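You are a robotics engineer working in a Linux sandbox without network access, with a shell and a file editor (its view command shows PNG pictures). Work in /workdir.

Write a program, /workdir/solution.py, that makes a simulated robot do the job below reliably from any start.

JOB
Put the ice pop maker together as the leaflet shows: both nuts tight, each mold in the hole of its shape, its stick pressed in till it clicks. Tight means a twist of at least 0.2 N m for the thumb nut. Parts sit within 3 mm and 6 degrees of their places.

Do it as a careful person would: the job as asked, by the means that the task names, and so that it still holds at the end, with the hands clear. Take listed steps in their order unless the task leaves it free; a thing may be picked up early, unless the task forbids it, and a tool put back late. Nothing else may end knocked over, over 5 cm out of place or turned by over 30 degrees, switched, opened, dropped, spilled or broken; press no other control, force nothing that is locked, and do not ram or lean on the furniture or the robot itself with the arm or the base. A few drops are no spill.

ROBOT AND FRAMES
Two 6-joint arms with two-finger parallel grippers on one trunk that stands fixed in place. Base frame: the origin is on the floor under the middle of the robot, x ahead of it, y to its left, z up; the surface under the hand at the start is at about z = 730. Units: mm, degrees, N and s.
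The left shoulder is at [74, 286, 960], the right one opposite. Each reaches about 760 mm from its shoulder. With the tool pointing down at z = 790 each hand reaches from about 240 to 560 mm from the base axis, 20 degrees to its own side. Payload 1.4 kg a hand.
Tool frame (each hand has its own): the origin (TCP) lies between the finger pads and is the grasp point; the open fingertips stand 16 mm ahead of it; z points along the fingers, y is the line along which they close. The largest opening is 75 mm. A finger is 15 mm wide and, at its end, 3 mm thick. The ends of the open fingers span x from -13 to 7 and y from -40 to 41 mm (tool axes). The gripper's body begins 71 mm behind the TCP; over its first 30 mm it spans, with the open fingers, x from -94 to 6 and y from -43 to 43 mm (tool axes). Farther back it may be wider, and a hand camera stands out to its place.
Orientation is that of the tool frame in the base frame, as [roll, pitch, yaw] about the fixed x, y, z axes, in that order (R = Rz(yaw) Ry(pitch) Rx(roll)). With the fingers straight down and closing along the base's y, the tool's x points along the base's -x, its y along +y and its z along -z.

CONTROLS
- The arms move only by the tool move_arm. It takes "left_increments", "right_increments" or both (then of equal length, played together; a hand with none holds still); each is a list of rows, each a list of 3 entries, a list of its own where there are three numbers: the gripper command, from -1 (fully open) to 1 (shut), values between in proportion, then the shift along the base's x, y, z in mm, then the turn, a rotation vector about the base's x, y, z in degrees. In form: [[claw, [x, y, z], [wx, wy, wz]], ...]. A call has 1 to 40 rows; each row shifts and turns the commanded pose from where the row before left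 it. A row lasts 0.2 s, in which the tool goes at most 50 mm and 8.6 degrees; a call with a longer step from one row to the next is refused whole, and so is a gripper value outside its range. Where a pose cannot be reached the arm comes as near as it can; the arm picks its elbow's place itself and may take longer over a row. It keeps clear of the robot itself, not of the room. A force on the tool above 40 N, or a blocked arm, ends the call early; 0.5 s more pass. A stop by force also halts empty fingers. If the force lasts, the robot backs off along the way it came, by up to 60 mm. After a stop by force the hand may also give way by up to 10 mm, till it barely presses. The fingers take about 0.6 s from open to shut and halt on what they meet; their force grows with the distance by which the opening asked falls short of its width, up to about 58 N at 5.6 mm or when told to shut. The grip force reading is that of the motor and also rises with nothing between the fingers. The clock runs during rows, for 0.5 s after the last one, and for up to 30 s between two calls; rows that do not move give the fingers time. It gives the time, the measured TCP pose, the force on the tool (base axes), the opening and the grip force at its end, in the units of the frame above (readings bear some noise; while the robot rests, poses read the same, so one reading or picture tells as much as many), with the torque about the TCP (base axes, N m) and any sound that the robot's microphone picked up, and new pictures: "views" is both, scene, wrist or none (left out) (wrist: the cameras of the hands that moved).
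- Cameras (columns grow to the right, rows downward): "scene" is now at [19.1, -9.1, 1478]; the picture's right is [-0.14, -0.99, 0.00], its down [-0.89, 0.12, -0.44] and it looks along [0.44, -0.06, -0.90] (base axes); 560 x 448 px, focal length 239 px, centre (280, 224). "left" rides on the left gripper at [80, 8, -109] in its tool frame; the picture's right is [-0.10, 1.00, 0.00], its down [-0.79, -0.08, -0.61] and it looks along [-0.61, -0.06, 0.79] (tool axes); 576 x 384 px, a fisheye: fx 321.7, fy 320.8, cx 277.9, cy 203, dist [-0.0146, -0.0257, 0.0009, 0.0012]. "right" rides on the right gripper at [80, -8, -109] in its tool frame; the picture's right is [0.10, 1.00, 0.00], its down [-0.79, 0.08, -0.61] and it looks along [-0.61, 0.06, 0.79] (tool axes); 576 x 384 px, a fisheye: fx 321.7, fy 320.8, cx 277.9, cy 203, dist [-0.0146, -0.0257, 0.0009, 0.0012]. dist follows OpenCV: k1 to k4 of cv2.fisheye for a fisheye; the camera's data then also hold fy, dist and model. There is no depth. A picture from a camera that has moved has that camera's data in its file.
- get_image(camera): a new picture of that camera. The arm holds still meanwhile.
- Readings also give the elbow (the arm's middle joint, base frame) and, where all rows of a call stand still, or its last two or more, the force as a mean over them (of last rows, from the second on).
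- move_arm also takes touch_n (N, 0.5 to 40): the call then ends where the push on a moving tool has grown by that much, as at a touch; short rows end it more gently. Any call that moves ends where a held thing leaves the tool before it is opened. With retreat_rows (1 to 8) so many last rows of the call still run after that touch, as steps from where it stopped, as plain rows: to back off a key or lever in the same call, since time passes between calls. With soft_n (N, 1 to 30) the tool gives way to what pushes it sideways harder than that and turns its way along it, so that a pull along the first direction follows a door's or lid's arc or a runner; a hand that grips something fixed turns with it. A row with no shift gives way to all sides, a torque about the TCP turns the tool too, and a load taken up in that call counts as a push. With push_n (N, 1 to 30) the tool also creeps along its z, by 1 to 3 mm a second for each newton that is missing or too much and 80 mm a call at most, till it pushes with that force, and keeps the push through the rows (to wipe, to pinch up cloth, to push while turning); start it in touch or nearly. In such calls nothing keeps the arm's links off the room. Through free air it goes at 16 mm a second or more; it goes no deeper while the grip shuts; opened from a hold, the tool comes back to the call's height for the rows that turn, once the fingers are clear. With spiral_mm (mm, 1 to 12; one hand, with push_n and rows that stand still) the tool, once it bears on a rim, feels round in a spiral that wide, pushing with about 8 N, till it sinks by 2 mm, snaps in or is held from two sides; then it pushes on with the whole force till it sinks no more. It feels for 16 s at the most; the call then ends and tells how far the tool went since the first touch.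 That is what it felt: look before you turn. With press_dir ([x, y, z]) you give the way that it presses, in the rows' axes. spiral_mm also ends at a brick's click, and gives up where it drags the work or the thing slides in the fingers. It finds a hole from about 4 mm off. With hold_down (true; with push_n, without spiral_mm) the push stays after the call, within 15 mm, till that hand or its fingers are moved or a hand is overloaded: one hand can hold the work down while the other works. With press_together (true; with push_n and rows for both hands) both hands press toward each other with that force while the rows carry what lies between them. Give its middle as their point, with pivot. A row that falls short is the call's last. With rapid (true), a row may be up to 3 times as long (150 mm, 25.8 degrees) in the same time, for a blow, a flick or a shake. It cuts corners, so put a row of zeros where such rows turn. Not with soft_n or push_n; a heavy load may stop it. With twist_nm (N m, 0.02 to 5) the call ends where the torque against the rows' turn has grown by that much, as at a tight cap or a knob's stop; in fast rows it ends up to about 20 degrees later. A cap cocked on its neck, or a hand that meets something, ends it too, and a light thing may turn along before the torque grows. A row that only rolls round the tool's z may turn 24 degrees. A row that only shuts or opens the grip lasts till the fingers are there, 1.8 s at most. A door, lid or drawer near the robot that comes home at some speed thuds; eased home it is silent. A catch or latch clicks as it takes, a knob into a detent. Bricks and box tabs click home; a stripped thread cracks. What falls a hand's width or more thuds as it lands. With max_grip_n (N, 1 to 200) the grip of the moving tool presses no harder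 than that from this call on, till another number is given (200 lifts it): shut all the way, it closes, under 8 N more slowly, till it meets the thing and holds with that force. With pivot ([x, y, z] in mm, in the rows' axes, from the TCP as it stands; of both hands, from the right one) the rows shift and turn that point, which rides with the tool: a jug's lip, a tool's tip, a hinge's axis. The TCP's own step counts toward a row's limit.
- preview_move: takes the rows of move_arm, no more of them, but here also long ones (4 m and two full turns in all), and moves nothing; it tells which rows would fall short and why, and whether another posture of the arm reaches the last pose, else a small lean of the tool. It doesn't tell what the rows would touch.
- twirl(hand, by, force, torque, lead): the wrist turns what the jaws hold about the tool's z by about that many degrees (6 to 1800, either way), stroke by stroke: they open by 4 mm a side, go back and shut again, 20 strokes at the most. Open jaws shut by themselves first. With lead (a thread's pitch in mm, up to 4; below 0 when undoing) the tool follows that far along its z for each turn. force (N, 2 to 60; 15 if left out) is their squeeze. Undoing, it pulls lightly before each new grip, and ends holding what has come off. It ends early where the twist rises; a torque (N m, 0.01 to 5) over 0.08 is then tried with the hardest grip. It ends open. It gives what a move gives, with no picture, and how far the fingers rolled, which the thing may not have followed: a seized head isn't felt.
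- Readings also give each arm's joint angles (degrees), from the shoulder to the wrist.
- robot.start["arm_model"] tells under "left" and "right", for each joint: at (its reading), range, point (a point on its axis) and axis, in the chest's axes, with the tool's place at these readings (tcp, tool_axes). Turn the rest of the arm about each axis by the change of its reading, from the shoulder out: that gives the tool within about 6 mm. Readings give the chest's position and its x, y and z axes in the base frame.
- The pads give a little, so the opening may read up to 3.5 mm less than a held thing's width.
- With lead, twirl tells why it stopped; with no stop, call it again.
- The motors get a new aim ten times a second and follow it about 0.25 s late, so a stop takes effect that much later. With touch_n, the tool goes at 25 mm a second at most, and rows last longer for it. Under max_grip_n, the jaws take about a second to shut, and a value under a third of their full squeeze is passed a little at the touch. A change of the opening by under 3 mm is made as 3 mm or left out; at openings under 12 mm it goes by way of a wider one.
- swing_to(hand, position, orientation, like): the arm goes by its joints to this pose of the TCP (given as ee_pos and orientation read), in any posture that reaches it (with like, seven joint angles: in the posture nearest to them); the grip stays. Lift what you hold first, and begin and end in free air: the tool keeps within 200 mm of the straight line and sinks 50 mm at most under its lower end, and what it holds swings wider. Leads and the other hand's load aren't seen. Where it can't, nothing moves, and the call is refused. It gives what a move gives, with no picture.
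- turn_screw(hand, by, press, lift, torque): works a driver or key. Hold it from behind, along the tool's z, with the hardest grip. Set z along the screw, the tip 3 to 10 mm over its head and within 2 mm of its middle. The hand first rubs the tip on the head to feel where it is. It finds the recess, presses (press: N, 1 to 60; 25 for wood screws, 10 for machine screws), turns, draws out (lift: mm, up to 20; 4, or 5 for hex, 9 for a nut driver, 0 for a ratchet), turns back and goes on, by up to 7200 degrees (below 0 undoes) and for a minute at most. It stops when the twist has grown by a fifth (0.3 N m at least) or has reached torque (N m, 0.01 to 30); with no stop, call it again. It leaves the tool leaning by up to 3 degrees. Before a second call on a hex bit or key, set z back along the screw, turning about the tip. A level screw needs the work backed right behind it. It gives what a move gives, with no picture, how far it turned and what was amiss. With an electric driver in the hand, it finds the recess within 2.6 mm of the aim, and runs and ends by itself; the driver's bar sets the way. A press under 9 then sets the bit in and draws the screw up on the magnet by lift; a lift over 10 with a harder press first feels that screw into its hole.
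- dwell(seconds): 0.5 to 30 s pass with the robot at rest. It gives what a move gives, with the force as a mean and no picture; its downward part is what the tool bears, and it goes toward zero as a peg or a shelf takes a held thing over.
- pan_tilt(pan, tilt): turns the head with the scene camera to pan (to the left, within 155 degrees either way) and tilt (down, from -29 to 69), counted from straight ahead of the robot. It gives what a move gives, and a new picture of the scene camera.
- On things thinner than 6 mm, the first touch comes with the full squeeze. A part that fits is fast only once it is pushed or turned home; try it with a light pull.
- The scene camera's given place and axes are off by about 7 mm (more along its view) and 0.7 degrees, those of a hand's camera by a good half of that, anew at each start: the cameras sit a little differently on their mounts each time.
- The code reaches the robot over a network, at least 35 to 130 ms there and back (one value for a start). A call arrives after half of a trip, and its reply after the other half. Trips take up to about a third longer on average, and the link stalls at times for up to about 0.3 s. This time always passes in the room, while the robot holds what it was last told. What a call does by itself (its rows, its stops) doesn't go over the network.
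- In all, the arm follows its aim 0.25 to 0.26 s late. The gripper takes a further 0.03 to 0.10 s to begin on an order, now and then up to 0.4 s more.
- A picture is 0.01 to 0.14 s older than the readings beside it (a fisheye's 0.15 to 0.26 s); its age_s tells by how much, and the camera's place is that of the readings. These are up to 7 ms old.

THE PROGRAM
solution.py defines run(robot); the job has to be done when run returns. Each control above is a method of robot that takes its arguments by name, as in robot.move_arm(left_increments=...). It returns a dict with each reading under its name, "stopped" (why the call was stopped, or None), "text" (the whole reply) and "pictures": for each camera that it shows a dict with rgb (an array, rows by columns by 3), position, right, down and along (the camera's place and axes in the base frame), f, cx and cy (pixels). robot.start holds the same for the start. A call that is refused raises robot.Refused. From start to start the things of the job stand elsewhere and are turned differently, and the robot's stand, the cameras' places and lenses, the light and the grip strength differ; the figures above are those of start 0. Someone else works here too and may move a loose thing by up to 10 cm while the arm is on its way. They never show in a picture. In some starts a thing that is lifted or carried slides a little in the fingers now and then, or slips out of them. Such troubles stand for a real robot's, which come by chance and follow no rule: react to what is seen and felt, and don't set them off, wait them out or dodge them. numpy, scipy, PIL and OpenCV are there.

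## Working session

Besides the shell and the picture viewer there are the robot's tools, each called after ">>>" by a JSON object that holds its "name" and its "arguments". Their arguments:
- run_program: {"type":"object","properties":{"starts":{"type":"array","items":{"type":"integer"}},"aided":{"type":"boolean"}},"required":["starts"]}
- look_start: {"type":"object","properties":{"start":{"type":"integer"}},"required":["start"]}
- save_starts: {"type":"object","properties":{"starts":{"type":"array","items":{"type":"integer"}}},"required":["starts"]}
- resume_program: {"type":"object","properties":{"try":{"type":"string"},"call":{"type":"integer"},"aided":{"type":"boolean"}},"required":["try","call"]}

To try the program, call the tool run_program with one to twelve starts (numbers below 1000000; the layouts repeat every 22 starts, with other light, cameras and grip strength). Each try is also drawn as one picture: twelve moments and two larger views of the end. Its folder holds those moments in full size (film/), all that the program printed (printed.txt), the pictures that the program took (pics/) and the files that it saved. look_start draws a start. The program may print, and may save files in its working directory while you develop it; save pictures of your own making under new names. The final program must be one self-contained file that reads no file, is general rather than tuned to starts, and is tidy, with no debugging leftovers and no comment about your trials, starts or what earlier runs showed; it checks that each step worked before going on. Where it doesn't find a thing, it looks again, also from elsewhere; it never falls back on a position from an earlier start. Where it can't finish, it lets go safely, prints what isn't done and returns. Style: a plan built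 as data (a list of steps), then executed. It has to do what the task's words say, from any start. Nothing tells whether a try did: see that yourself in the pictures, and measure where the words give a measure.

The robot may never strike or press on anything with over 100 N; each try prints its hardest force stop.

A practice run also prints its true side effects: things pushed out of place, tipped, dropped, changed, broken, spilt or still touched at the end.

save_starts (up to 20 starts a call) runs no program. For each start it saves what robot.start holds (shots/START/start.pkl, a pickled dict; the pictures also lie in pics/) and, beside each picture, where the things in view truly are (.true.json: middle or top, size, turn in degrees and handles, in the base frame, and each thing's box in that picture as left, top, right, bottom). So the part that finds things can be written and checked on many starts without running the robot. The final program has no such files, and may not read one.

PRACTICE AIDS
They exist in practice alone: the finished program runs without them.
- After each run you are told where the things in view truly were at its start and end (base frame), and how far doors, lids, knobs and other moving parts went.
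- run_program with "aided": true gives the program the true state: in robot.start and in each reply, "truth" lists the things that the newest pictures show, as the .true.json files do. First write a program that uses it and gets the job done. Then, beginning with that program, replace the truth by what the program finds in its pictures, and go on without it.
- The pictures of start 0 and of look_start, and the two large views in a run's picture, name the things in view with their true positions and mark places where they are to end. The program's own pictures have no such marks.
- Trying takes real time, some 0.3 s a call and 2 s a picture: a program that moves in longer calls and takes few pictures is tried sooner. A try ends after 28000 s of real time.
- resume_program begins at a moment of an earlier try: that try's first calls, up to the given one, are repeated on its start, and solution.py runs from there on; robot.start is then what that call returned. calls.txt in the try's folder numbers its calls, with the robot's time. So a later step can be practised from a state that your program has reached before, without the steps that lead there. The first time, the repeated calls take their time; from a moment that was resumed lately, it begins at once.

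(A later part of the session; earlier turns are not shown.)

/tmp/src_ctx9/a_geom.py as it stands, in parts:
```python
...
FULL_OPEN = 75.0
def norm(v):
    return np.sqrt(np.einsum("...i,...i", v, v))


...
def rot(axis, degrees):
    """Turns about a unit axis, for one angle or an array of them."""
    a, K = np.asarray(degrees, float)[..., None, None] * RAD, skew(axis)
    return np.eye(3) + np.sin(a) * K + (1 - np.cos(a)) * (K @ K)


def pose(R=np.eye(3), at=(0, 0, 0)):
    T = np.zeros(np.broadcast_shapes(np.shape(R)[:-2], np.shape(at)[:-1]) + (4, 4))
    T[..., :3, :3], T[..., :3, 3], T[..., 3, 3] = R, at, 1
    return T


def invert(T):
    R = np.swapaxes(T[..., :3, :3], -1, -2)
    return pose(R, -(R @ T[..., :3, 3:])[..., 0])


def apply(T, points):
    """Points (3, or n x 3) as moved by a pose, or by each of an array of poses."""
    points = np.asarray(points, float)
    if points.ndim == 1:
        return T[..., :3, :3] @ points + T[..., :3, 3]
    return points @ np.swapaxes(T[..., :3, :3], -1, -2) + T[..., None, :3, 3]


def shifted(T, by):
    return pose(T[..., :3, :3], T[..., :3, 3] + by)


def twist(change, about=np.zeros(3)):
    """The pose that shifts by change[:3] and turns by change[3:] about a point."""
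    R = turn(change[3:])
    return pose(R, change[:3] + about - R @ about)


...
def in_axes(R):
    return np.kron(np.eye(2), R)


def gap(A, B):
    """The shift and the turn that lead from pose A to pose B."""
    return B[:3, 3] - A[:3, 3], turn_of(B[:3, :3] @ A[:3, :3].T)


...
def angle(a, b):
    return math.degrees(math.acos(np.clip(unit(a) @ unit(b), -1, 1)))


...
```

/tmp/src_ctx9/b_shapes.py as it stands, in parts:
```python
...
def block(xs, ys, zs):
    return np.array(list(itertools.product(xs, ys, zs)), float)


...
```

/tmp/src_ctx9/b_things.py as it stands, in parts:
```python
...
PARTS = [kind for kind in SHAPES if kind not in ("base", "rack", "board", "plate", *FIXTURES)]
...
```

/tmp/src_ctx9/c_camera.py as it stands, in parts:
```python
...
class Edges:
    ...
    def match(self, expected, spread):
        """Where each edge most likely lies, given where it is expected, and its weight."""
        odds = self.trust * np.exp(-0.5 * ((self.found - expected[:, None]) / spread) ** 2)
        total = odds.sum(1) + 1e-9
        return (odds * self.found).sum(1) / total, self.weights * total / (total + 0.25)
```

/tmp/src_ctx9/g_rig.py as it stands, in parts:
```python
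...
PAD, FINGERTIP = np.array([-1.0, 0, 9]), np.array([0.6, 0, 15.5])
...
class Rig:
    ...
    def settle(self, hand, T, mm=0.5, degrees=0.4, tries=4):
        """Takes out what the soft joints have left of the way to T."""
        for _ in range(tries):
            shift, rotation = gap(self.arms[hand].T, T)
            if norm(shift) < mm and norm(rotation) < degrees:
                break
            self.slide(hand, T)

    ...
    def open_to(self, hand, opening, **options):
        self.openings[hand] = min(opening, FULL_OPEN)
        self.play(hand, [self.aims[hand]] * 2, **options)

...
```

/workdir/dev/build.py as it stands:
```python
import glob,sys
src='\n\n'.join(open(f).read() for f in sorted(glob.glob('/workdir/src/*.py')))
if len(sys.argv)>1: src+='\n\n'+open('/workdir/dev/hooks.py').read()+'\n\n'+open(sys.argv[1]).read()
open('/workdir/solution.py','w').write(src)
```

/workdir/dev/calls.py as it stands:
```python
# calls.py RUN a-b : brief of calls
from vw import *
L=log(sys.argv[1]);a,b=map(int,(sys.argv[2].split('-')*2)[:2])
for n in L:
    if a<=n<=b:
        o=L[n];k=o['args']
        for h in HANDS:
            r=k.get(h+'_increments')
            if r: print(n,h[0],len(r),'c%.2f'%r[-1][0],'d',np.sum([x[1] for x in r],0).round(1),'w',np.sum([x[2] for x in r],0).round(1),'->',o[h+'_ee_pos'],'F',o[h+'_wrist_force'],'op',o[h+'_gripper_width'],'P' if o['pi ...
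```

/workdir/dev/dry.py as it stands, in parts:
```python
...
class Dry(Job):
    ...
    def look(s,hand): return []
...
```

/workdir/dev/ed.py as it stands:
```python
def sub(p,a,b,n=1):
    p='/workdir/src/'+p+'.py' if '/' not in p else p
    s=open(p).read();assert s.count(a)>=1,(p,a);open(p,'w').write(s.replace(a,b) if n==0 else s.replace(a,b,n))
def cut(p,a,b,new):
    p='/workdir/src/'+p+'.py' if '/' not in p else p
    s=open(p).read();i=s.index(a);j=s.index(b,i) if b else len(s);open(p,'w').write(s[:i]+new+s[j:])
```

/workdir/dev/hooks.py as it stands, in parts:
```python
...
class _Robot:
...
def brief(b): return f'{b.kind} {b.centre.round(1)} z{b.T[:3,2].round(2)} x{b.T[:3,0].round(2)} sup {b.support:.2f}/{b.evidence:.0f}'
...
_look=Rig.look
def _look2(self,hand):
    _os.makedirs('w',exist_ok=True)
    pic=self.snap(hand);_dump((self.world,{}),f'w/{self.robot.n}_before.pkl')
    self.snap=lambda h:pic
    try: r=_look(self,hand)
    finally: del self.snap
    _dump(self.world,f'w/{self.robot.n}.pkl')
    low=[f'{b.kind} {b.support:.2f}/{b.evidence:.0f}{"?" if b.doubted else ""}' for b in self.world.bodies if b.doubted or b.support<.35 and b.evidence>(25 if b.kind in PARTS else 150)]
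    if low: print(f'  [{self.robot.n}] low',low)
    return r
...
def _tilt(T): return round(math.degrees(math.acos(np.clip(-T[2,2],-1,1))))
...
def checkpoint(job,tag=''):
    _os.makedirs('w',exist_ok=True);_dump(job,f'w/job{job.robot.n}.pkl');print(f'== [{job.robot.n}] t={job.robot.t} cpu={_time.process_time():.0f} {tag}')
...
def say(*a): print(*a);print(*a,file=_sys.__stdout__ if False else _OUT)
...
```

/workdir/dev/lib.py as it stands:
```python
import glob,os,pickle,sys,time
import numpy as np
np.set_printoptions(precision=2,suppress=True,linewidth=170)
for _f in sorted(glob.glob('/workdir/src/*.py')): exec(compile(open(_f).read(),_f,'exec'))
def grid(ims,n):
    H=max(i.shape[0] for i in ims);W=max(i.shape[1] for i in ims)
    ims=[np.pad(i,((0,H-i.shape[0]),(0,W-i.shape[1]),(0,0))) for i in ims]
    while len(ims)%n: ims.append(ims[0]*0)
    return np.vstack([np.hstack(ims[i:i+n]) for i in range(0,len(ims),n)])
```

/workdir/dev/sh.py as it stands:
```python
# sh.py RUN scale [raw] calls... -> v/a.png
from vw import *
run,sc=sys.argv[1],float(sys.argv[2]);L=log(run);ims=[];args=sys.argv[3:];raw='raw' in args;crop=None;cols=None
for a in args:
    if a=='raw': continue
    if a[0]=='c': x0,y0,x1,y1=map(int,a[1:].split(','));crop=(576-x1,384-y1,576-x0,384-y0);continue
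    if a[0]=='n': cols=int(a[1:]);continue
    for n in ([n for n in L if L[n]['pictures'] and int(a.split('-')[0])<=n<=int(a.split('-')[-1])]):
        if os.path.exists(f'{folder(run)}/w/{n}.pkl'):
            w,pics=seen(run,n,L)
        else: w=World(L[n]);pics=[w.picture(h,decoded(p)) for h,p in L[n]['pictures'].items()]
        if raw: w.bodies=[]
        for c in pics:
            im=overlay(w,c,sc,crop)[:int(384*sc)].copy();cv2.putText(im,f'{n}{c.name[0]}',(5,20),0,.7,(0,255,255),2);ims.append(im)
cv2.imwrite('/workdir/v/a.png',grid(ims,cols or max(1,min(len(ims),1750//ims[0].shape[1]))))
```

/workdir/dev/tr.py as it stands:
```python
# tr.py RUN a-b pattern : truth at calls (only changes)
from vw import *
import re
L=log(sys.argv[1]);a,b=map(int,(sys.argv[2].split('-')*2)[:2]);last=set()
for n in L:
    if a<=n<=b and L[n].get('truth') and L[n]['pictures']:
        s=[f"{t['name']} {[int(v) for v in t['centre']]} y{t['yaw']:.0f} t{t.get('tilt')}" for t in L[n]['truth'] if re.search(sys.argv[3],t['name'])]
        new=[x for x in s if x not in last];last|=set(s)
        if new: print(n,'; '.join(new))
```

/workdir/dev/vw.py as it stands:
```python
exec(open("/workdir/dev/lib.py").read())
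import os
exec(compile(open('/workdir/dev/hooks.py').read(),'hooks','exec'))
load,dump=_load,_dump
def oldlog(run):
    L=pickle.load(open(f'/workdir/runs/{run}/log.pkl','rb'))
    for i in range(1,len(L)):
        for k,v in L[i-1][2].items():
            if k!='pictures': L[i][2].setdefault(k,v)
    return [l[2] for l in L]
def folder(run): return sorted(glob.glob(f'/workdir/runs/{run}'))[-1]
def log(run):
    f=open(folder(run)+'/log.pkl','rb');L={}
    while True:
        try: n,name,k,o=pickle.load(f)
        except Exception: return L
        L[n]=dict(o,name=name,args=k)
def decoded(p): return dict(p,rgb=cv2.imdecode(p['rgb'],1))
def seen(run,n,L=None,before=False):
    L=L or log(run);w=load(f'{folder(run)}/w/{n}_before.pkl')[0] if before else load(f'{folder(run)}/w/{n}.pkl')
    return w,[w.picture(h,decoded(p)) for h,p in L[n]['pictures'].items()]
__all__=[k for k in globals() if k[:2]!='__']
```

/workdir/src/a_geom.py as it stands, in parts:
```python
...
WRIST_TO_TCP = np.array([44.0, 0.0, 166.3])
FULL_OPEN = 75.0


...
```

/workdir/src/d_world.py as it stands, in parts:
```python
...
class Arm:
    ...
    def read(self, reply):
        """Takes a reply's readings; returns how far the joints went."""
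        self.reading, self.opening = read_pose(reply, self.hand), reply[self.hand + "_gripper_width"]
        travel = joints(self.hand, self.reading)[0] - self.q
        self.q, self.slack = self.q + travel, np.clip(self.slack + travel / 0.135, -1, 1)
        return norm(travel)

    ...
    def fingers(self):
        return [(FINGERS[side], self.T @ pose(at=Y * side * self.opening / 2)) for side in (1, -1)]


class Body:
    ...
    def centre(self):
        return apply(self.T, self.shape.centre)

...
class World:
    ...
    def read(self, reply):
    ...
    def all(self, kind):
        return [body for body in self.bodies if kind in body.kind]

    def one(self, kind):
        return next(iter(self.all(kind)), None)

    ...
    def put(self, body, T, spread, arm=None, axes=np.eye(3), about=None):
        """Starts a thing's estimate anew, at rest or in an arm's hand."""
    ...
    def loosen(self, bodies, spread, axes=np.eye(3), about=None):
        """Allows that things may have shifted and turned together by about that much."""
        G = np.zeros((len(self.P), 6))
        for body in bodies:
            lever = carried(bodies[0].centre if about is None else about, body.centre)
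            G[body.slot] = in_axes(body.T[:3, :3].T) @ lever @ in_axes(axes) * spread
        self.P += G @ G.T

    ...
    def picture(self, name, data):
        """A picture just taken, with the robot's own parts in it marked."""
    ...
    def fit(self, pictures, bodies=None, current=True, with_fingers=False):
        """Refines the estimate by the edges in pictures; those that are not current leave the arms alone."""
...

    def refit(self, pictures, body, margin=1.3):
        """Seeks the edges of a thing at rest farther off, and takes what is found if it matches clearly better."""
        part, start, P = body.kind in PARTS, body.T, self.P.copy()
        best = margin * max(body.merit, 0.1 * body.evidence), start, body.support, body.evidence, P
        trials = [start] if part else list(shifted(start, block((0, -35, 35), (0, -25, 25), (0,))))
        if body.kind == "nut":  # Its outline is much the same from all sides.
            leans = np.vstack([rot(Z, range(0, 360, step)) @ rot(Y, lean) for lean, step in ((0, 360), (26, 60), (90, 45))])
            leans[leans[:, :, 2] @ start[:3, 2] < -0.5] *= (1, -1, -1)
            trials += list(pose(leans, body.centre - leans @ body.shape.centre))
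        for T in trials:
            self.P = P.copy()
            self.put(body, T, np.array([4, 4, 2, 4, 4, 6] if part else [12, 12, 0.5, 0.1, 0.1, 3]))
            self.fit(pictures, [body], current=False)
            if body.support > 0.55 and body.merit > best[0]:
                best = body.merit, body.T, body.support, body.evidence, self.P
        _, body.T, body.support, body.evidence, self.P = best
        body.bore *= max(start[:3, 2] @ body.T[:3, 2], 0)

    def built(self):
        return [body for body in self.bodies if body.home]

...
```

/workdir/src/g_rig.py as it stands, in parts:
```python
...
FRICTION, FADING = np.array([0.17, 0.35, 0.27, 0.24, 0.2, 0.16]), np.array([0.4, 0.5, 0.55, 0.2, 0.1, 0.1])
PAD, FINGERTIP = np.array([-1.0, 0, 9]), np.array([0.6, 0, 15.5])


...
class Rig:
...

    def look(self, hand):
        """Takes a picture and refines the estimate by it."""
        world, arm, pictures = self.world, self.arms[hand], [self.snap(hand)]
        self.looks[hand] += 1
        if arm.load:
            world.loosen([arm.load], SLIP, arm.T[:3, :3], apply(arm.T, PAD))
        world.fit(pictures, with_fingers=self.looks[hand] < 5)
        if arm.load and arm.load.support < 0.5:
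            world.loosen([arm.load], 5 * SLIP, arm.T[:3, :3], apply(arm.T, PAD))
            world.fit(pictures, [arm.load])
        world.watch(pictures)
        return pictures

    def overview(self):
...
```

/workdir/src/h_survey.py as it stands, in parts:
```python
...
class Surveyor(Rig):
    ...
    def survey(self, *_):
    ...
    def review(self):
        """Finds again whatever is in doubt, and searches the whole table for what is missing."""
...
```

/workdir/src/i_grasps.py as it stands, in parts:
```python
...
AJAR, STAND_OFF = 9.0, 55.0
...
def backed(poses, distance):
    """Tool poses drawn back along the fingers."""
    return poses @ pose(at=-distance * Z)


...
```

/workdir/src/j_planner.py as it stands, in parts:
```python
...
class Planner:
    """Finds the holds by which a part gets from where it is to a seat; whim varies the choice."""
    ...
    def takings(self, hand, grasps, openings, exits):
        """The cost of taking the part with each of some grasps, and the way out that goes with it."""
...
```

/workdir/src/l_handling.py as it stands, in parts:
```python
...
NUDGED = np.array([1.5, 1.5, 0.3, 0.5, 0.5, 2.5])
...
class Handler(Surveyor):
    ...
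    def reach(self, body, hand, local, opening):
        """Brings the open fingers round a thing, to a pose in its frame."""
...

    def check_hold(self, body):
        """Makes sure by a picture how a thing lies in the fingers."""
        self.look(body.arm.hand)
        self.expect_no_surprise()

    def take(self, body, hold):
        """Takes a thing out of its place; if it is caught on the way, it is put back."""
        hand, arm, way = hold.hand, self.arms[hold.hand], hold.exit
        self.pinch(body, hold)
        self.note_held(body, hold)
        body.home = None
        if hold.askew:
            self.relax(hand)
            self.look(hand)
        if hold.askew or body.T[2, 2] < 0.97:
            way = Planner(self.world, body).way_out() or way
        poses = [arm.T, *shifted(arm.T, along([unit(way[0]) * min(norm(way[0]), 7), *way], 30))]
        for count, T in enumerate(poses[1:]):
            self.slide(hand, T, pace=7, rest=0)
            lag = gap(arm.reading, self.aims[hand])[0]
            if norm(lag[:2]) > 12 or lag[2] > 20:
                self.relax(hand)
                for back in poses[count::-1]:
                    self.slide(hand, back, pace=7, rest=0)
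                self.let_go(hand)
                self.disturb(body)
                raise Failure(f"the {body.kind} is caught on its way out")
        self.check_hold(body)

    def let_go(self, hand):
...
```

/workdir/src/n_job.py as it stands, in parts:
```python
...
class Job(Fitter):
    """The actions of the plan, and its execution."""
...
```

```bash
cd /workdir/dev; cp -r ../src /tmp/src_ctx11; cat > /tmp/e1.py <<'EOF'
from ed import *
cut('d_world','    def refit(self, pictures, body, margin=1.3):','    def built(self):','''    def guesses(self, body):
        """Where else a thing may lie: for each guess, the arguments with which put() starts from it."""
        if body.arm:
            axes, pad = body.arm.T[:3, :3], apply(body.arm.T, PAD)
            slides = [np.r_[7 * way, 0, 0, 0] for way in rot(Y, range(0, 360, 60)) @ X]
            slides += [np.r_[0, 0, 0, degrees * Y] for degrees in (0, 8, -8)]
            return [(twist(in_axes(axes) @ slide, pad) @ body.T, np.array([3, 0.4, 3, 1, 5, 1]), body.arm, axes, pad)
                    for slide in slides]
        if body.kind not in PARTS:
            return [(T, np.array([12, 12, 0.5, 0.1, 0.1, 3]))
                    for T in shifted(body.T, block((0, -35, 35), (0, -25, 25), (0,)))]
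        poses = [body.T]
        if body.kind == "nut":  # Its outline is much the same from all sides.
            leans = np.vstack([rot(Z, range(0, 360, step)) @ rot(Y, lean) for lean, step in ((0, 360), (26, 60), (90, 45))])
            leans[leans[:, :, 2] @ body.T[:3, 2] < -0.5] *= (1, -1, -1)
            poses += list(pose(leans, body.centre - leans @ body.shape.centre))
        return [(T, np.array([4, 4, 2, 4, 4, 6])) for T in poses]

    def refit(self, pictures, body, margin=1.3):
        """Seeks the edges of a thing farther off, and takes what is found if it matches clearly better."""
        start, P = body.T, self.P.copy()
        best = margin * max(body.merit, 0.1 * body.evidence), start, body.grip, body.support, body.evidence, P
        for guess in self.guesses(body):
            self.P = P.copy()
            self.put(body, *guess)
            self.fit(pictures, [body], current=False)
            if body.support > 0.55 and body.merit > best[0]:
                best = body.merit, body.T, body.grip, body.support, body.evidence, self.P
        _, body.T, body.grip, body.support, body.evidence, self.P = best
        body.bore *= max(start[:3, 2] @ body.T[:3, 2], 0)

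''')
sub('g_rig','PAD, FINGERTIP = np.array([-1.0, 0, 9]), np.array([0.6, 0, 15.5])\n','')
sub('a_geom','FULL_OPEN = 75.0\n','PAD, FINGERTIP, FULL_OPEN = np.array([-1.0, 0, 9]), np.array([0.6, 0, 15.5]), 75.0\n')
EOF
PYTHONPATH=. python3 /tmp/e1.py
cat > t87.py <<'EOF'
from vw import *
import time
R=pickle.load(open(f'/tmp/held{sys.argv[1]}.pkl','rb'));out=[]
for run,k,kind,e,dt,sup,ev,h,pics,me,ref in R:
    w=load(f'/workdir/runs/{run}/w/{k}.pkl');P=[w.picture(h,decoded(p)) for h,p in pics.items()];a=w.arms[h];b=a.load
    err=lambda:((b.centre-me['centre'])-(w.one('base').centre-ref['centre']))
    m0=b.merit;t=time.process_time();T0=b.T
    w.refit(P,b,0.01)
    out.append((run,k,kind,e,dt,sup,ev,m0,b.merit,b.support,err(),angle(b.T[:3,2],Z)-me['tilt'],time.process_time()-t,np.concatenate(gap(T0,b.T)),b.centre-apply(T0,b.shape.centre)))
pickle.dump(out,open(f'/tmp/heldr{sys.argv[1]}.pkl','wb'))
EOF
export OMP_NUM_THREADS=1 OPENBLAS_NUM_THREADS=1; (python3 t87.py 0 & python3 t87.py 1; wait)
cat > t88.py <<'EOF'
import pickle,numpy as np
R=sorted(pickle.load(open('/tmp/heldr0.pkl','rb'))+pickle.load(open('/tmp/heldr1.pkl','rb')),key=lambda r:r[:2])
print(len(R),'time',np.mean([r[12] for r in R]))
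n=np.linalg.norm
for fam in ('stand','plate','nut','mold','stick'):
    r=[x for x in R if x[2].endswith(fam)]
    for mg in (1.1,1.15,1.2,1.3):
        s=[x for x in r if x[8]>mg*max(x[7],.1*x[6])]
        print(fam,len(r),mg,len(s),'better',sum(n(x[10])<n(x[3])-1 for x in s),'worse',sum(n(x[10])>n(x[3])+1 for x in s))
for x in R:
    if x[8]>1.12*max(x[7],.1*x[6]) and abs(n(x[10])-n(x[3]))>1: print(x[0][1:3],x[0][9:],x[1],x[2],f'{x[5]:.2f}/{x[6]:.0f} gain {x[8]/max(x[7],.1*x[6]):.2f} sup {x[9]:.2f}',x[3].round(),round(x[4]),'->',x[10].round(),round(x[11]))
EOF
python3 t88.py
```

```text
384 time 0.1391285290520833
stand 56 1.1 17 better 9 worse 4
stand 56 1.15 8 better 5 worse 2
stand 56 1.2 7 better 5 worse 1
stand 56 1.3 3 better 1 worse 1
plate 12 1.1 0 better 0 worse 0
plate 12 1.15 0 better 0 worse 0
plate 12 1.2 0 better 0 worse 0
plate 12 1.3 0 better 0 worse 0
nut 42 1.1 24 better 1 worse 7
nut 42 1.15 16 better 0 worse 5
nut 42 1.2 11 better 0 worse 3
nut 42 1.3 6 better 0 worse 1
mold 157 1.1 10 better 2 worse 4
mold 157 1.15 5 better 1 worse 2
mold 157 1.2 4 better 1 worse 1
mold 157 1.3 2 better 1 worse 0
stick 117 1.1 15 better 1 worse 10
stick 117 1.15 11 better 1 worse 8
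stick 117 1.2 9 better 1 worse 7
stick 117 1.3 2 better 0 worse 2
30 10 220 nut 0.68/37 gain 1.14 sup 0.72 [ 0.  0. -3.] -4 -> [ 0. -0. -1.] -4
30 10 367 square mold 0.57/145 gain 1.15 sup 0.60 [ 2.  1. -2.] 0 -> [-1.  1. -0.] 1
30 10 575 round stick 0.71/51 gain 1.20 sup 0.80 [-0.  1.  0.] 2 -> [0. 1. 4.] 1
30 10 751 round stick 0.61/57 gain 1.36 sup 0.66 [ 0. -1. -0.] 1 -> [ 0.  1. -2.] 5
30 11 126 stand 0.68/73 gain 1.26 sup 0.79 [-0.  1.  5.] 2 -> [ 1.  1. -2.] 1
30 11 575 flat mold 0.38/41 gain 5.97 sup 0.61 [-0. -1. 13.] 0 -> [-1. -1. -1.] 0
30 16 75 stand 0.66/73 gain 1.15 sup 0.72 [ 1.  1. -3.] -3 -> [-2.  0.  1.] -2
30 16 84 stand 0.57/71 gain 1.37 sup 0.69 [ 2.  1. -5.] -1 -> [ 3.  1. -6.] -1
30 16 353 round mold 0.56/116 gain 1.18 sup 0.61 [-1. -0. -0.] 1 -> [-2. -2.  1.] 1
30 16 486 square mold 0.60/130 gain 1.21 sup 0.65 [-0.  1. -1.] 1 -> [ 1. -3. -2.] 1
30 20 93 stand 0.77/71 gain 1.14 sup 0.83 [ 1.  0. -4.] -2 -> [-1.  0.  0.] -1
30 20 103 stand 0.74/71 gain 1.13 sup 0.80 [ 3.  1. -5.] -2 -> [1. 1. 0.] -1
30 20 184 nut 0.64/33 gain 1.14 sup 0.65 [-1.  0. -2.] -1 -> [-2.  2. -4.] -2
30 8 256 nut 0.67/32 gain 1.13 sup 0.69 [ 0.  0. -1.] 6 -> [-1. -1. -4.] 8
32 0 157 nut 0.55/35 gain 1.30 sup 0.61 [ 0. -0. -1.] 0 -> [ 1. -2.  2.] 0
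32 0 261 nut 0.68/37 gain 1.15 sup 0.74 [-0.  1. -2.] 0 -> [ 0.  1. -3.] 1
32 0 286 nut 0.69/33 gain 1.15 sup 0.74 [-1. -1. -0.] 3 -> [ 0.  1. -3.] 2
32 0 509 round mold 0.92/31 gain 1.14 sup 0.92 [ 1. -1. -2.] -1 -> [4. 2. 1.] 4
32 0 639 round stick 0.72/83 gain 1.21 sup 0.82 [ 0.  8. -1.] -2 -> [ 0.  1. -1.] 0
32 0 799 flat stick 0.80/27 gain 1.29 sup 0.86 [-1. -0. -1.] -1 -> [-1. -5.  1.] 1
32 25 246 stand 0.68/63 gain 1.48 sup 0.80 [ 1. -1.  7.] -1 -> [ 2. -1. -1.] -2
32 25 257 stand 0.74/63 gain 1.25 sup 0.75 [-4. -0.  9.] 4 -> [-1. -1.  1.] -5
32 25 326 stand 0.74/65 gain 1.21 sup 0.77 [-9.  1. 11.] 3 -> [-0. -0. -0.] -1
32 25 384 stand 0.74/62 gain 1.26 sup 0.78 [-9.  0. 10.] -2 -> [-1. -1.  1.] 4
32 25 408 stand 0.74/66 gain 1.13 sup 0.77 [-11.   1.  12.] -1 -> [ 1. -1. -0.] 4
32 25 530 stand 0.72/54 gain 1.14 sup 0.71 [ 1.  1. -1.] 5 -> [-2. -3.  2.] 11
32 25 532 stand 0.71/54 gain 1.18 sup 0.79 [ 2.  0. -0.] -3 -> [-5.  1.  8.] 5
32 36 269 nut 0.66/33 gain 1.20 sup 0.67 [ 0. -1. -0.] 0 -> [-1.  0. -2.] 0
32 36 355 nut 0.64/35 gain 1.21 sup 0.66 [-0. -0. -1.] -5 -> [-1.  1. -3.] -4
32 36 687 round stick 0.64/51 gain 1.22 sup 0.67 [-1. -0. -1.] 0 -> [-1. -5.  3.] 6
32 36 734 square stick 0.55/63 gain 1.46 sup 0.65 [ 2. -0. -1.] -2 -> [-14.  -0.  -3.] 2
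32 36 822 flat stick 0.65/53 gain 1.25 sup 0.78 [-0.  0. -2.] 0 -> [-0. -1. -4.] 5
32 38 618 square stick 0.76/41 gain 1.17 sup 0.84 [ 0. -0. -1.] 0 -> [1. 0. 3.] 0
32 38 873 flat stick 0.81/40 gain 1.12 sup 0.83 [-1. -1. -0.] 0 -> [ 0. -6.  3.] 0
32 4 580 round stick 0.62/52 gain 1.22 sup 0.63 [-0.  0. -1.] 0 -> [-0. -5.  3.] 4
```

```bash
cd /workdir/dev; cat > /tmp/e2.py <<'EOF'
from ed import *
sub('d_world','''        best = margin * max(body.merit, 0.1 * body.evidence), start, body.grip, body.support, body.evidence, P
''','''        least = min(max(body.support + 0.15, 0.55), 0.74) if body.arm else 0.55
        best = margin * max(body.merit, 0.1 * body.evidence), start, body.grip, body.support, body.evidence, P
''')
sub('d_world','if body.support > 0.55 and body.merit > best[0]:','if body.support > least and body.merit > best[0]:')
sub('g_rig','''            world.fit(pictures, [arm.load])
''','''            world.fit(pictures, [arm.load])
        if arm.load and (wary or arm.load.support < 0.5 or arm.load.evidence > 60):
            world.refit(pictures, arm.load, 1.2)
''')
sub('g_rig','''    def look(self, hand):
        """Takes a picture and refines the estimate by it."""''','''    def look(self, hand, wary=False):
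        """Takes a picture and refines the estimate by it; wary, if what the hand holds has likely slid."""''')
sub('l_handling','''    def check_hold(self, body):
        """Makes sure by a picture how a thing lies in the fingers."""
        self.look(body.arm.hand)''','''    def check_hold(self, body, wary=False):
        """Makes sure by a picture how a thing lies in the fingers."""
        self.look(body.arm.hand, wary)''')
sub('m_fitting','''                self.check_hold(body)
                astray''','''                self.check_hold(body, wary=attempt in (2, 4))
                astray''')
sub('/workdir/dev/hooks.py','def _look2(self,hand):','def _look2(self,hand,wary=False):')
sub('/workdir/dev/hooks.py','r=_look(self,hand)','r=_look(self,hand,wary)')
EOF
PYTHONPATH=. python3 /tmp/e2.py; grep -n "look" dry.py | head; awk '/^== \[4[4-9][0-9]\]/,/^== \[5[1-9][0-9]\]/' ../runs/032_start0/out.txt | cut -c1-190 | head -40; python3 tr.py 032_start0 455-490 'round mold' | head -20
```

```text
27:        s.robot=Fake(w);s.reply=s.robot.start;s.world=w;s.arms=w.arms;s.aims={h:a.reading for h,a in w.arms.items()};s.openings={h:75 for h in HANDS};s.looks={h:9 for h in HANDS};s.notes=[]
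28:    def look(s,hand): return []
== [464] t=991.1 cpu=155 place near round mold #0
  [464] pinch round mold at [299. 208. 782.] left w40 z87 t15 c0.1 exit [ 0.  0. 25.]
place near round mold, attempt 1: the round mold is not between the fingers
  [473] find_again round mold [299.2 208.2 782.2] z[-0.  0.  1.] x[ 0.69 -0.73  0.  ] sup 0.78/133
  [477] low ['round mold 0.00/106?']
  [479] low ['round mold 0.07/121?']
  [481] low ['round mold 0.00/111?']
  [481] adopt -> round mold [376.8 134.5 758.8] z[ 0.71 -0.69  0.11] x[0.65 0.72 0.24] sup 0.85/200
== [481] t=1026.5 cpu=158 place near round mold #1
  [481] pinch round mold at [377. 135. 759.] right w38 z55 t16 c0.9 exit [ 0.  0. 70.]
  [492] pinch -> opening 38.9
  [0] way_out (1, array([ 0.,  0., 85.]))
  [497] take -> sup 0.71/117 off plan [-2.7  1.6 -1.9 -0.5 -0.2 -0.4]
  [497] hand_over [358. -22. 897.]
  [499] pinch round mold at [356. -24. 893.] left w40 z87 t47 c0.4 exit None
  [505] pinch -> opening 39.1
  [509] hand_over -> sup 0.92/31 off plan [-0.2  0.7 -1.6 -0.   0.1  0. ]
  [509] insert t15
  [524] feel_for -> -10.7 [1.3, -1.7, -0.3]
  [535] insert -> [ 0.8 -0.7  0.1]
  [539] set_in -> [0.3 0.1 0.3] sup 0.83/124
== [539] t=1146.4 cpu=173 place near square mold #0
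455 round mold [300, 200, 782] y0 t0; round mold [483, -130, 797] y-35 t0
475 round mold [377, 127, 759] y39 t84
```

```bash
cd /workdir/dev; python3 calls.py 032_start0 462-476 | cut -c1-230; python3 sh.py 032_start0 1 n3 463-477
```

```text
462 l 2 c0.03 d [0. 0. 0.] w [0. 0. 0.] -> [485.6, 0.3, 846.3] F [0.3, -0.1, 0.7] op 36.3   
463 l 9 c0.03 d [ 3.3 26.  49.6] w [-0.4 -0.5  0.1] -> [488.5, 26.5, 888.4] F [-0.7, -0.7, -0.8] op 36.3   
464 l 1 c0.03 d [0. 0. 0.] w [0. 0. 0.] -> [488.5, 26.5, 888.4] F [-0.1, -0.8, -1.1] op 36.3 P  
465 l 11 c-0.68 d [-197.1  187.    -5.1] w [14.6  5.3 44.1] -> [292.9, 213.4, 888.5] F [3.0, -2.3, 1.1] op 63.2   
466 l 1 c-0.68 d [0. 0. 0.] w [0. 0. 0.] -> [292.7, 213.4, 888.5] F [0.4, -0.3, 0.7] op 63.2 P  
467 l 4 c-0.68 d [  3.3  -5.  -25. ] w [ 0.8 -0.1 -0.5] -> [295.9, 208.9, 866.0] F [0.1, 0.0, 1.8] op 63.2   
468 l 2 c-0.68 d [ 1.  -2.9 -7.2] w [-0.6  0.4 -1. ] -> [296.6, 206.7, 858.1] F [-0.2, 0.5, 1.1] op 63.2   
469 l 7 c-0.68 d [  4.2  -4.8 -24.9] w [ 0.1 -0.   0.3] -> [301.8, 201.1, 833.7] F [-0.6, -0.5, 1.3] op 63.2   
470 l 2 c1.00 d [0. 0. 0.] w [0. 0. 0.] -> [300.8, 200.0, 831.9] F [0.3, 0.1, 0.0] op 0.0   
471 l 1 c1.00 d [-0.  -1.1  2.1] w [-0.3 -0.   1. ] -> [299.4, 199.9, 832.2] F [0.2, 0.4, -0.7] op 0.0   
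472 l 2 c0.63 d [0. 0. 0.] w [0. 0. 0.] -> [300.7, 199.3, 833.7] F [-0.3, 0.6, 0.2] op 14.1   
473 l 9 c0.63 d [ 3.   0.4 53.8] w [-0.2 -0.5  0.1] -> [301.8, 199.7, 885.2] F [-0.1, 0.0, -2.5] op 14.1   
474 l 18 c0.63 d [-119.   300.1  177.1] w [ -2.4   0.4 108.7] -> [186.6, 498.3, 1062.9] F [0.8, 1.2, 1.2] op 14.1   
476 l 14 c0.63 d [  94.1 -324.6 -142.3] w [-15.7   5.6 -27.5] -> [279.6, 174.6, 925.7] F [0.2, 0.5, 1.7] op 14.1   
```

View /workdir/v/a.png

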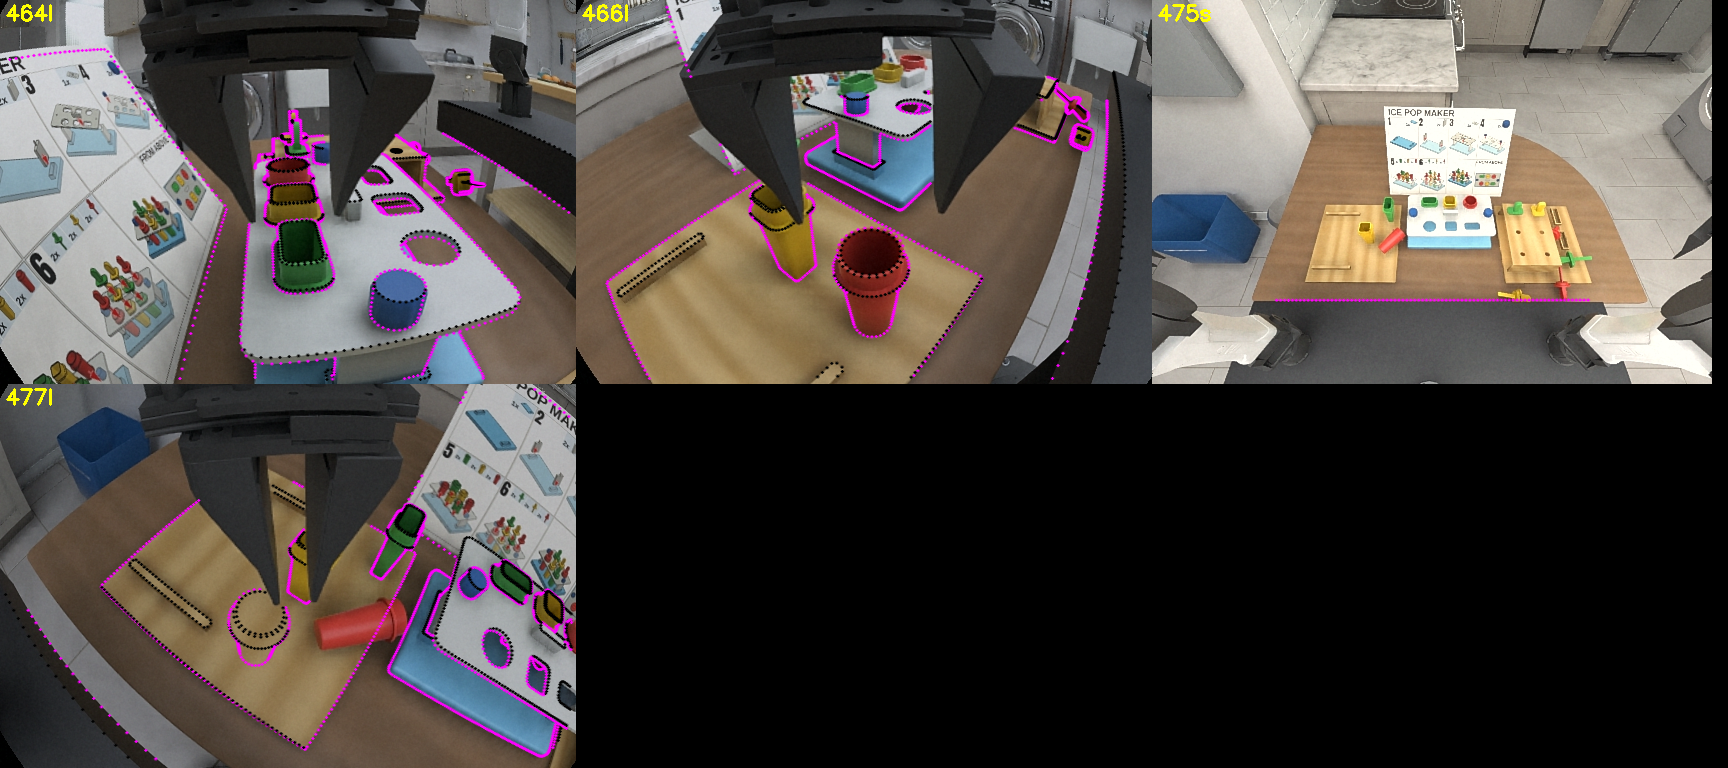

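```bash
cd /workdir/dev; cat > t89.py <<'EOF'
from vw import *
import re
for d in sorted(glob.glob('/workdir/runs/0[23][028]_start*')):
    run=os.path.basename(d)
    if not os.path.exists(d+'/out.txt'): continue
    lines=open(d+'/out.txt').read().split('\n');L=None
    for i,l in enumerate(lines):
        m=re.match(r'\s+\[(\d+)\] pinch (round mold) at .*? (left|right) w(\d+) z(\d+) t(\d+)',l)
        if not m: continue
        L=L or log(run);n=int(m[1]);h=m[3]
        ks=[k for k in range(n+1,n+25) if k in L and L[k]['args'].get('max_grip_n')];k=ks[0]
        p=max(j for j in range(n,k) if os.path.exists(f'{d}/w/{j}.pkl'))
        w=load(f'{d}/w/{p}.pkl')
        for j in range(p+1,k): w.read(L[j])
        a=w.arms[h];b=min(w.all(m[2]),key=lambda b:norm(b.centre-a.T[:3,3]))
        g=apply(invert(a.T),apply(b.T,Z*int(m[5])));op0=a.opening
        w.read(L[k]);g1=apply(invert(a.T),apply(b.T,Z*int(m[5])))
        q=min([j for j in range(k,k+30) if os.path.exists(f'{d}/w/{j}.pkl')],default=None)
        w2=load(f'{d}/w/{q}.pkl');b2=w2.arms[h].load
        print(run[1:3],run[9:],n,h[0],'z',m[5],'t',m[6],'air' if b.arm else '   ','before',g.round(1),'shut',g1.round(1),op0,'->',a.opening,'after',b2 and apply(b2.grip,Z*int(m[5])).round(1))
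EOF
python3 t89.py
```

```text
20 9 489 r z 87 t 30     before [-1.5  1.   6.6] shut [-2.4  1.3  7. ] 63.0 -> 0.0 after None
20 9 517 r z 87 t 45     before [0.6 0.7 8.3] shut [-1.2  1.5  7.7] 62.6 -> 38.8 after [-1.4  1.   8. ]
20 9 618 l z 87 t 40     before [-2.2 -0.2  8.2] shut [-3.3 -0.5  7.5] 53.2 -> 38.5 after [-3.2 -0.2  8. ]
28 1 338 r z 87 t 30     before [-2.8  0.   8.5] shut [-1.1  0.3  9.9] 63.1 -> 38.8 after [-1.3  1.1  9.1]
28 1 439 l z 87 t 15     before [-1.3  0.2  8.2] shut [0.4 1.3 7.5] 63.5 -> 39.1 after [-0.1 -0.2  7.7]
28 18 342 r z 87 t 30     before [-1.4 -0.2  8.3] shut [-0.7  0.5  9.6] 62.9 -> 38.1 after [-0.5 -0.5  8.1]
28 18 460 l z 87 t 15     before [-0.9  0.1  9.8] shut [-0.1  1.7 10.5] 63.5 -> 39.2 after [-1.1  0.2 10.6]
28 2 372 r z 87 t 30     before [-0.4  0.3  8.3] shut [-0.1  0.3  8.3] 63.4 -> 38.4 after [-0.1  0.1  8.4]
28 2 491 l z 87 t 15     before [-1.6  0.2  8.7] shut [-2.4 -0.4  7. ] 63.1 -> 38.4 after [-1.7  0.2  6.9]
28 3 497 r z 87 t 30     before [-1.5  0.9  8.2] shut [-1.3  1.9  8.7] 62.9 -> 39.4 after [-2.6 -0.2  9.8]
28 3 610 l z 87 t 15     before [-0.6  0.1  8.5] shut [0.1 0.  9.4] 63.2 -> 39.1 after [-0.6  0.6 10. ]
28 5 409 r z 87 t 30     before [-0.8 -0.7  7.9] shut [-2.4 -0.2  7.5] 62.4 -> 38.6 after [-0.7  0.2  5.5]
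28 5 536 l z 87 t 15     before [-1.1  0.7  8. ] shut [-2.1  0.2  6.9] 63.2 -> 38.1 after [-0.8 -0.4  6.5]
30 10 311 r z 87 t 30     before [-2.3 -0.6  9.4] shut [-0.7 -0.3 10.3] 63.2 -> 38.2 after [-1.2  0.4 10.1]
30 10 443 l z 87 t 15     before [-1.1 -0.5  9.5] shut [-1.  -0.3  9.4] 63.5 -> 38.5 after [-0.9  0.   9.7]
30 11 360 l z 87 t 30     before [-1.   1.   9.6] shut [-0.2  2.  10.3] 62.6 -> 39.2 after [-0.5 -0.3 10.8]
30 11 460 l z 87 t 15     before [-2.1  0.2  8.3] shut [-2.9 -0.5  6.4] 63.4 -> 38.2 after [-2.4 -0.4  7.1]
30 16 344 r z 87 t 30     before [-1.4 -0.1  8.7] shut [-0.4  0.   8.1] 62.7 -> 38.9 after [ 1.8 -0.4  7.6]
30 16 439 r z 87 t 30     before [-0.8 -0.7  8.9] shut [-0.2 -0.5  9.5] 63.0 -> 38.9 after [-0.5 -0.7 10. ]
30 20 338 r z 87 t 15     before [-1.3 -0.   8.5] shut [-1.2  0.2  9.8] 62.9 -> 38.6 after [-1.4 -1.2  9.4]
30 20 429 r z 87 t 15     before [-1.   0.6  8.4] shut [-1.3  0.1  9.1] 63.2 -> 38.6 after [-2.3 -1.1  9.6]
30 7 335 r z 87 t 15     before [-0.6 -0.8  8.1] shut [-1.5 -0.2  6.5] 63.2 -> 38.9 after [-1.4 -0.7  6.8]
30 7 425 r z 87 t 30     before [-0.8 -0.5  7.7] shut [-1.4 -0.3  7.5] 63.4 -> 38.2 after [-1.8 -1.   7.5]
30 8 338 l z 87 t 30     before [-1.7  0.3  9.4] shut [-0.9 -0.9  9.5] 63.5 -> 38.8 after [-1.3  0.5  9.5]
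30 8 429 l z 87 t 15     before [-1.5 -0.4  8. ] shut [-1.3  0.3  8.4] 63.2 -> 38.1 after [-0.9  0.3  7.9]
32 0 351 r z 87 t 15     before [-2.8  0.8  7.9] shut [-1.3  1.6 11.1] 62.6 -> 38.9 after [-1.7  0.  10. ]
32 0 464 l z 87 t 15     before [-0.8 -0.2  8.9] shut [-1.   1.7  7. ] 63.2 -> 0.0 after None
32 0 481 r z 55 t 16     before [-0.6 -2.6  7.2] shut [-1.  -2.6  7.7] 50.4 -> 38.9 after [-3.7  1.2  7.3]
32 0 499 l z 87 t 47 air before [-1.4 -0.4  7.9] shut [-0.8  0.7  6.9] 62.8 -> 39.1 after [-1.3  0.6  7.3]
32 36 473 l z 87 t 30     before [-0.1 -0.5  9. ] shut [-0.1 -1.  10.5] 63.0 -> 38.4 after [ 0.4  0.  10.6]
32 36 566 l z 87 t 15     before [-0.8 -0.1  8.7] shut [-0.3  0.1 10.4] 63.4 -> 39.0 after [ 0.2  0.4 10.4]
32 38 279 r z 87 t 30     before [-1.6 -0.6  7.8] shut [-0.2  0.4  6.8] 62.7 -> 38.5 after [-0.1  0.9  6.9]
32 38 372 r z 87 t 30     before [-0.9 -0.3  8.6] shut [0.6 0.6 8.1] 63.1 -> 38.4 after [0.1 0.9 9. ]
32 4 342 r z 87 t 30     before [-0.2  0.3  9. ] shut [0.7 0.2 8.2] 63.4 -> 38.7 after [ 0.1 -0.2  8.4]
32 4 451 l z 87 t 15     before [-2.3 -0.5  8.8] shut [-3.8 -0.7  9.1] 63.2 -> 38.5 after [-4.   0.5  8.7]
32 6 423 r z 87 t 15     before [-0.5  0.7  8.7] shut [-0.3  1.   6.2] 62.6 -> 38.9 after [-0.2  0.1  6.1]
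32 6 514 l z 87 t 15     before [-2.1  0.5  8.4] shut [-0.6 -0.7 10.1] 62.5 -> 38.9 after [-1.2  0.4 10.6]
```

```bash
cd /workdir/dev; grep -n -A8 "\[489\] pinch" ../runs/020_start9/out.txt | cut -c1-200; python3 tr.py 020_start9 480-520 'round mold' | head; python3 calls.py 020_start9 489-500 | cut -c1-200; python3 sh.py 020_start9 1 n3 489-508
```

```text
87:  [489] pinch round mold at [403. 138. 783.] right w40 z87 t30 c0.1 exit [ 0.  0. 25.]
88-place far round mold, attempt 1: the round mold is not between the fingers
89-  [501] find_again round mold [402.7 138.4 783. ] z[-0. -0.  1.] x[0.71 0.7  0.  ] sup 0.72/132
90-  [505] low ['round mold 0.04/112?']
91-  [507] low ['round mold 0.00/93?', 'square mold 0.23/122']
92-  [509] low ['round mold 0.01/113?', 'square mold 0.08/118?']
93-  [509] adopt -> round mold [430.8 177.8 758.5] z[0.78 0.62 0.11] x[ 0.15 -0.02 -0.99] sup 0.85/209
94-  [509] find_again square mold [503.4 193.7 787.5] z[ 0.04 -0.14  0.99] x[ 0.99  0.14 -0.02] sup 0.08/118
95-  [513] low ['square mold 0.24/81?']
489 round mold [400, 200, 782] y0 t0; round mold [400, 138, 782] y0 t0
503 round mold [428, 178, 759] y-51 t84
489 l 1 c0.02 d [0. 0. 0.] w [0. 0. 0.] -> [438.0, 51.8, 893.5] F [-0.4, -0.4, -1.3] op 36.8 P  
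490 l 22 c0.02 d [-254.4  450.7  162.9] w [ 13.8 -10.3 -11.2] -> [187.3, 502.1, 1061.9] F [0.4, -0.5, -0.8] op 36.8   
491 r 31 c-0.68 d [ 190.9  620.2 -177. ] w [ -0.8 -14.7 105.3] -> [377.7, 116.3, 886.1] F [-3.3, -3.7, -0.6] op 63.0   
492 r 1 c-0.68 d [0. 0. 0.] w [0. 0. 0.] -> [376.9, 117.2, 885.7] F [-1.1, -0.9, -0.1] op 63.0 P  
493 r 3 c-0.68 d [  5.2  11.3 -20.3] w [ 0.4  0.6 -0.3] -> [382.1, 127.7, 865.7] F [-1.3, -1.3, 0.1] op 63.0   
494 r 2 c-0.68 d [ 3.4  2.  -5.5] w [ 0.3  0.2 -0.5] -> [384.9, 131.0, 859.7] F [-1.0, -2.1, -0.8] op 63.0   
495 r 7 c-0.68 d [ 10.8   7.3 -21.8] w [ 0.1  0.  -0. ] -> [393.9, 138.8, 839.7] F [-1.0, -1.0, 0.6] op 63.0   
496 r 2 c-0.68 d [ 1.9 -0.6 -1.8] w [-0.1  0.   0. ] -> [397.6, 139.1, 837.4] F [-3.0, -2.8, -0.6] op 63.0   
497 r 2 c-0.68 d [-3.6  0.5  0.5] w [-0.1 -0.4  0.3] -> [395.2, 139.5, 835.6] F [0.7, 1.9, 0.8] op 63.0   
498 r 2 c1.00 d [0. 0. 0.] w [0. 0. 0.] -> [395.5, 138.0, 835.5] F [-0.8, -1.2, -0.4] op 0.0   
499 r 1 c1.00 d [ 2.8 -2.3 -0.9] w [-0.7 -0.2  0.6] -> [397.1, 138.0, 835.9] F [-0.9, 0.3, -0.3] op 0.0   
500 r 2 c0.63 d [0. 0. 0.] w [0. 0. 0.] -> [396.2, 137.9, 837.3] F [-0.9, -1.4, -0.5] op 14.0   
```

View /workdir/v/a.png

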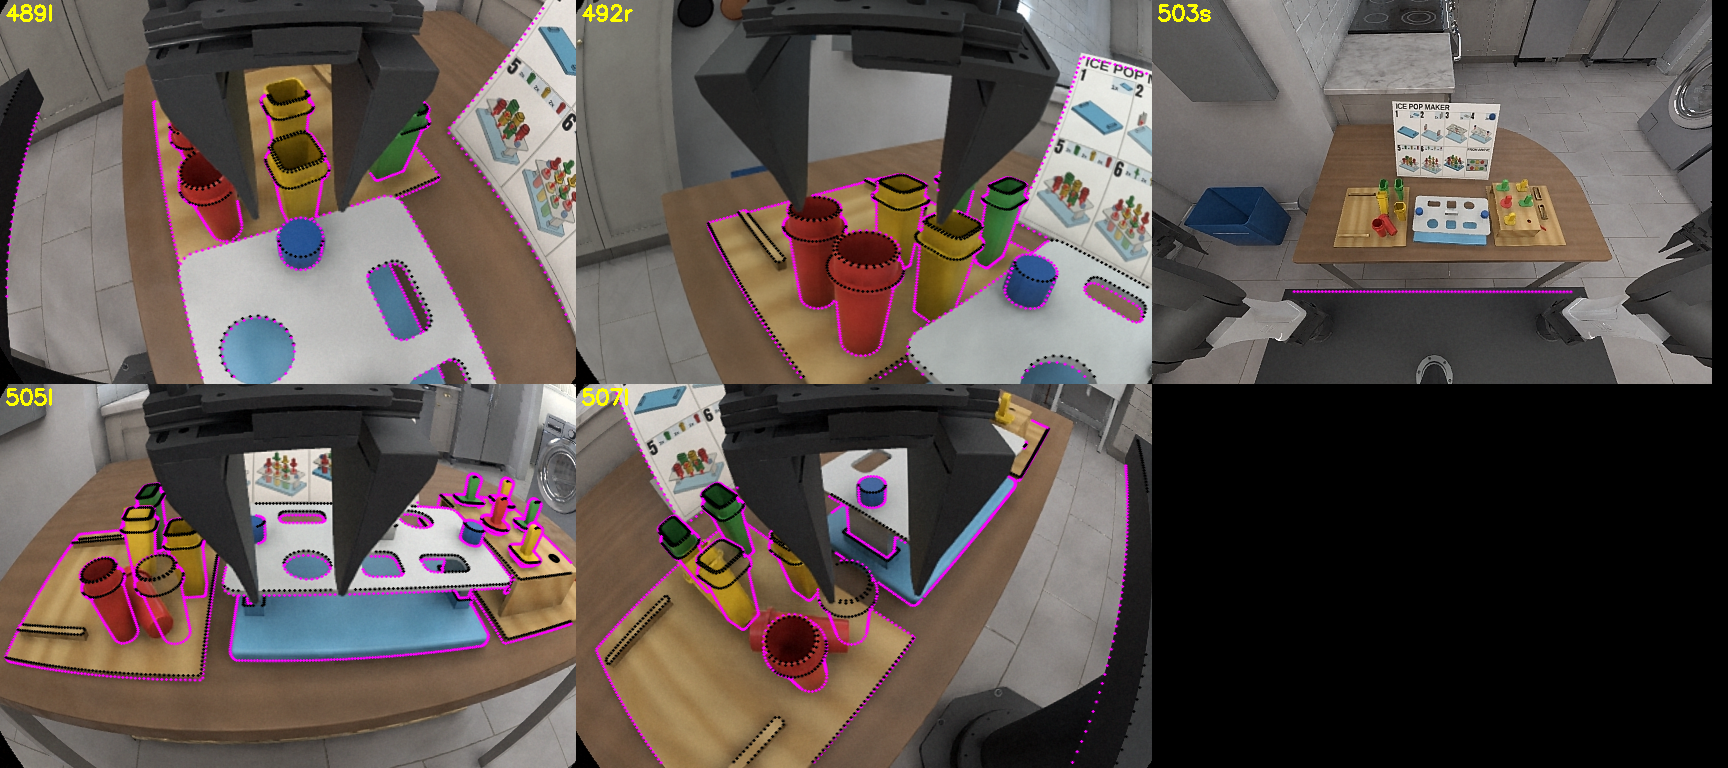

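```bash
cd /workdir/dev; cat > x24.py <<'EOF'
@guarded
def run(robot):
    job=Job(_Robot(robot));job.survey();checkpoint(job,'surveyed');w=job.world
    molds=sorted(w.all('round mold'),key=lambda b:b.centre[1])
    for k,b in enumerate(molds):
        pl=Planner(w,b);ev=pl.every;h='left';arm=job.arms[h]
        costs,_=pl.takings(h,ev,ev.widths+AJAR,[(0,[25*Z])])
        want=(30,15)[k]
        ok=[i for i in np.argsort(costs) if np.isfinite(costs[i]) and _tilt(b.T@ev.poses[i])==want and abs(apply(ev.poses[i],PAD)[2]-87)<.1 and (b.T@ev.poses[i])[2,0]>0]
        if not ok: say('no grasp');continue
        local=ev.poses[ok[0]];res=[]
        job.reach(b,h,local,63.)
        for dx,dz in [(0,0),(0,-2),(3,0),(-2,-2),(-2,2),(-3,-3),(5,0),(-4,0),(-4,-2),(7,0),(-6,0),(-6,-2),(9,0),(-8,0),(-8,-2),(-10,0),(11,0),(-12,0)]:
            T=b.T@local@pose(at=(-dx,0,-dz))
            job.slide(h,T,5);job.settle(h,T,1,1,3)
            job.open_to(h,0,max_grip_n=25);op=arm.opening
            g=apply(invert(arm.T),apply(b.T,Z*87));res.append(f'{g[0]:.1f},{g[2]:.1f}:{op}')
            job.look(h)
            print(res[-1],brief(b))
            job.open_to(h,63.)
            if op<30: break
            job.slide(h,backed(b.T@local,35),6);w.loosen([b],NUDGED);job.look(h)
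        say(want,*res)
        job.slide(h,backed(arm.T,70),8)
        try: job.review()
        except Failure as f: say(f)
EOF
cd ..; python3 dev/build.py /workdir/dev/x24.py
```

```text
(no output)
```

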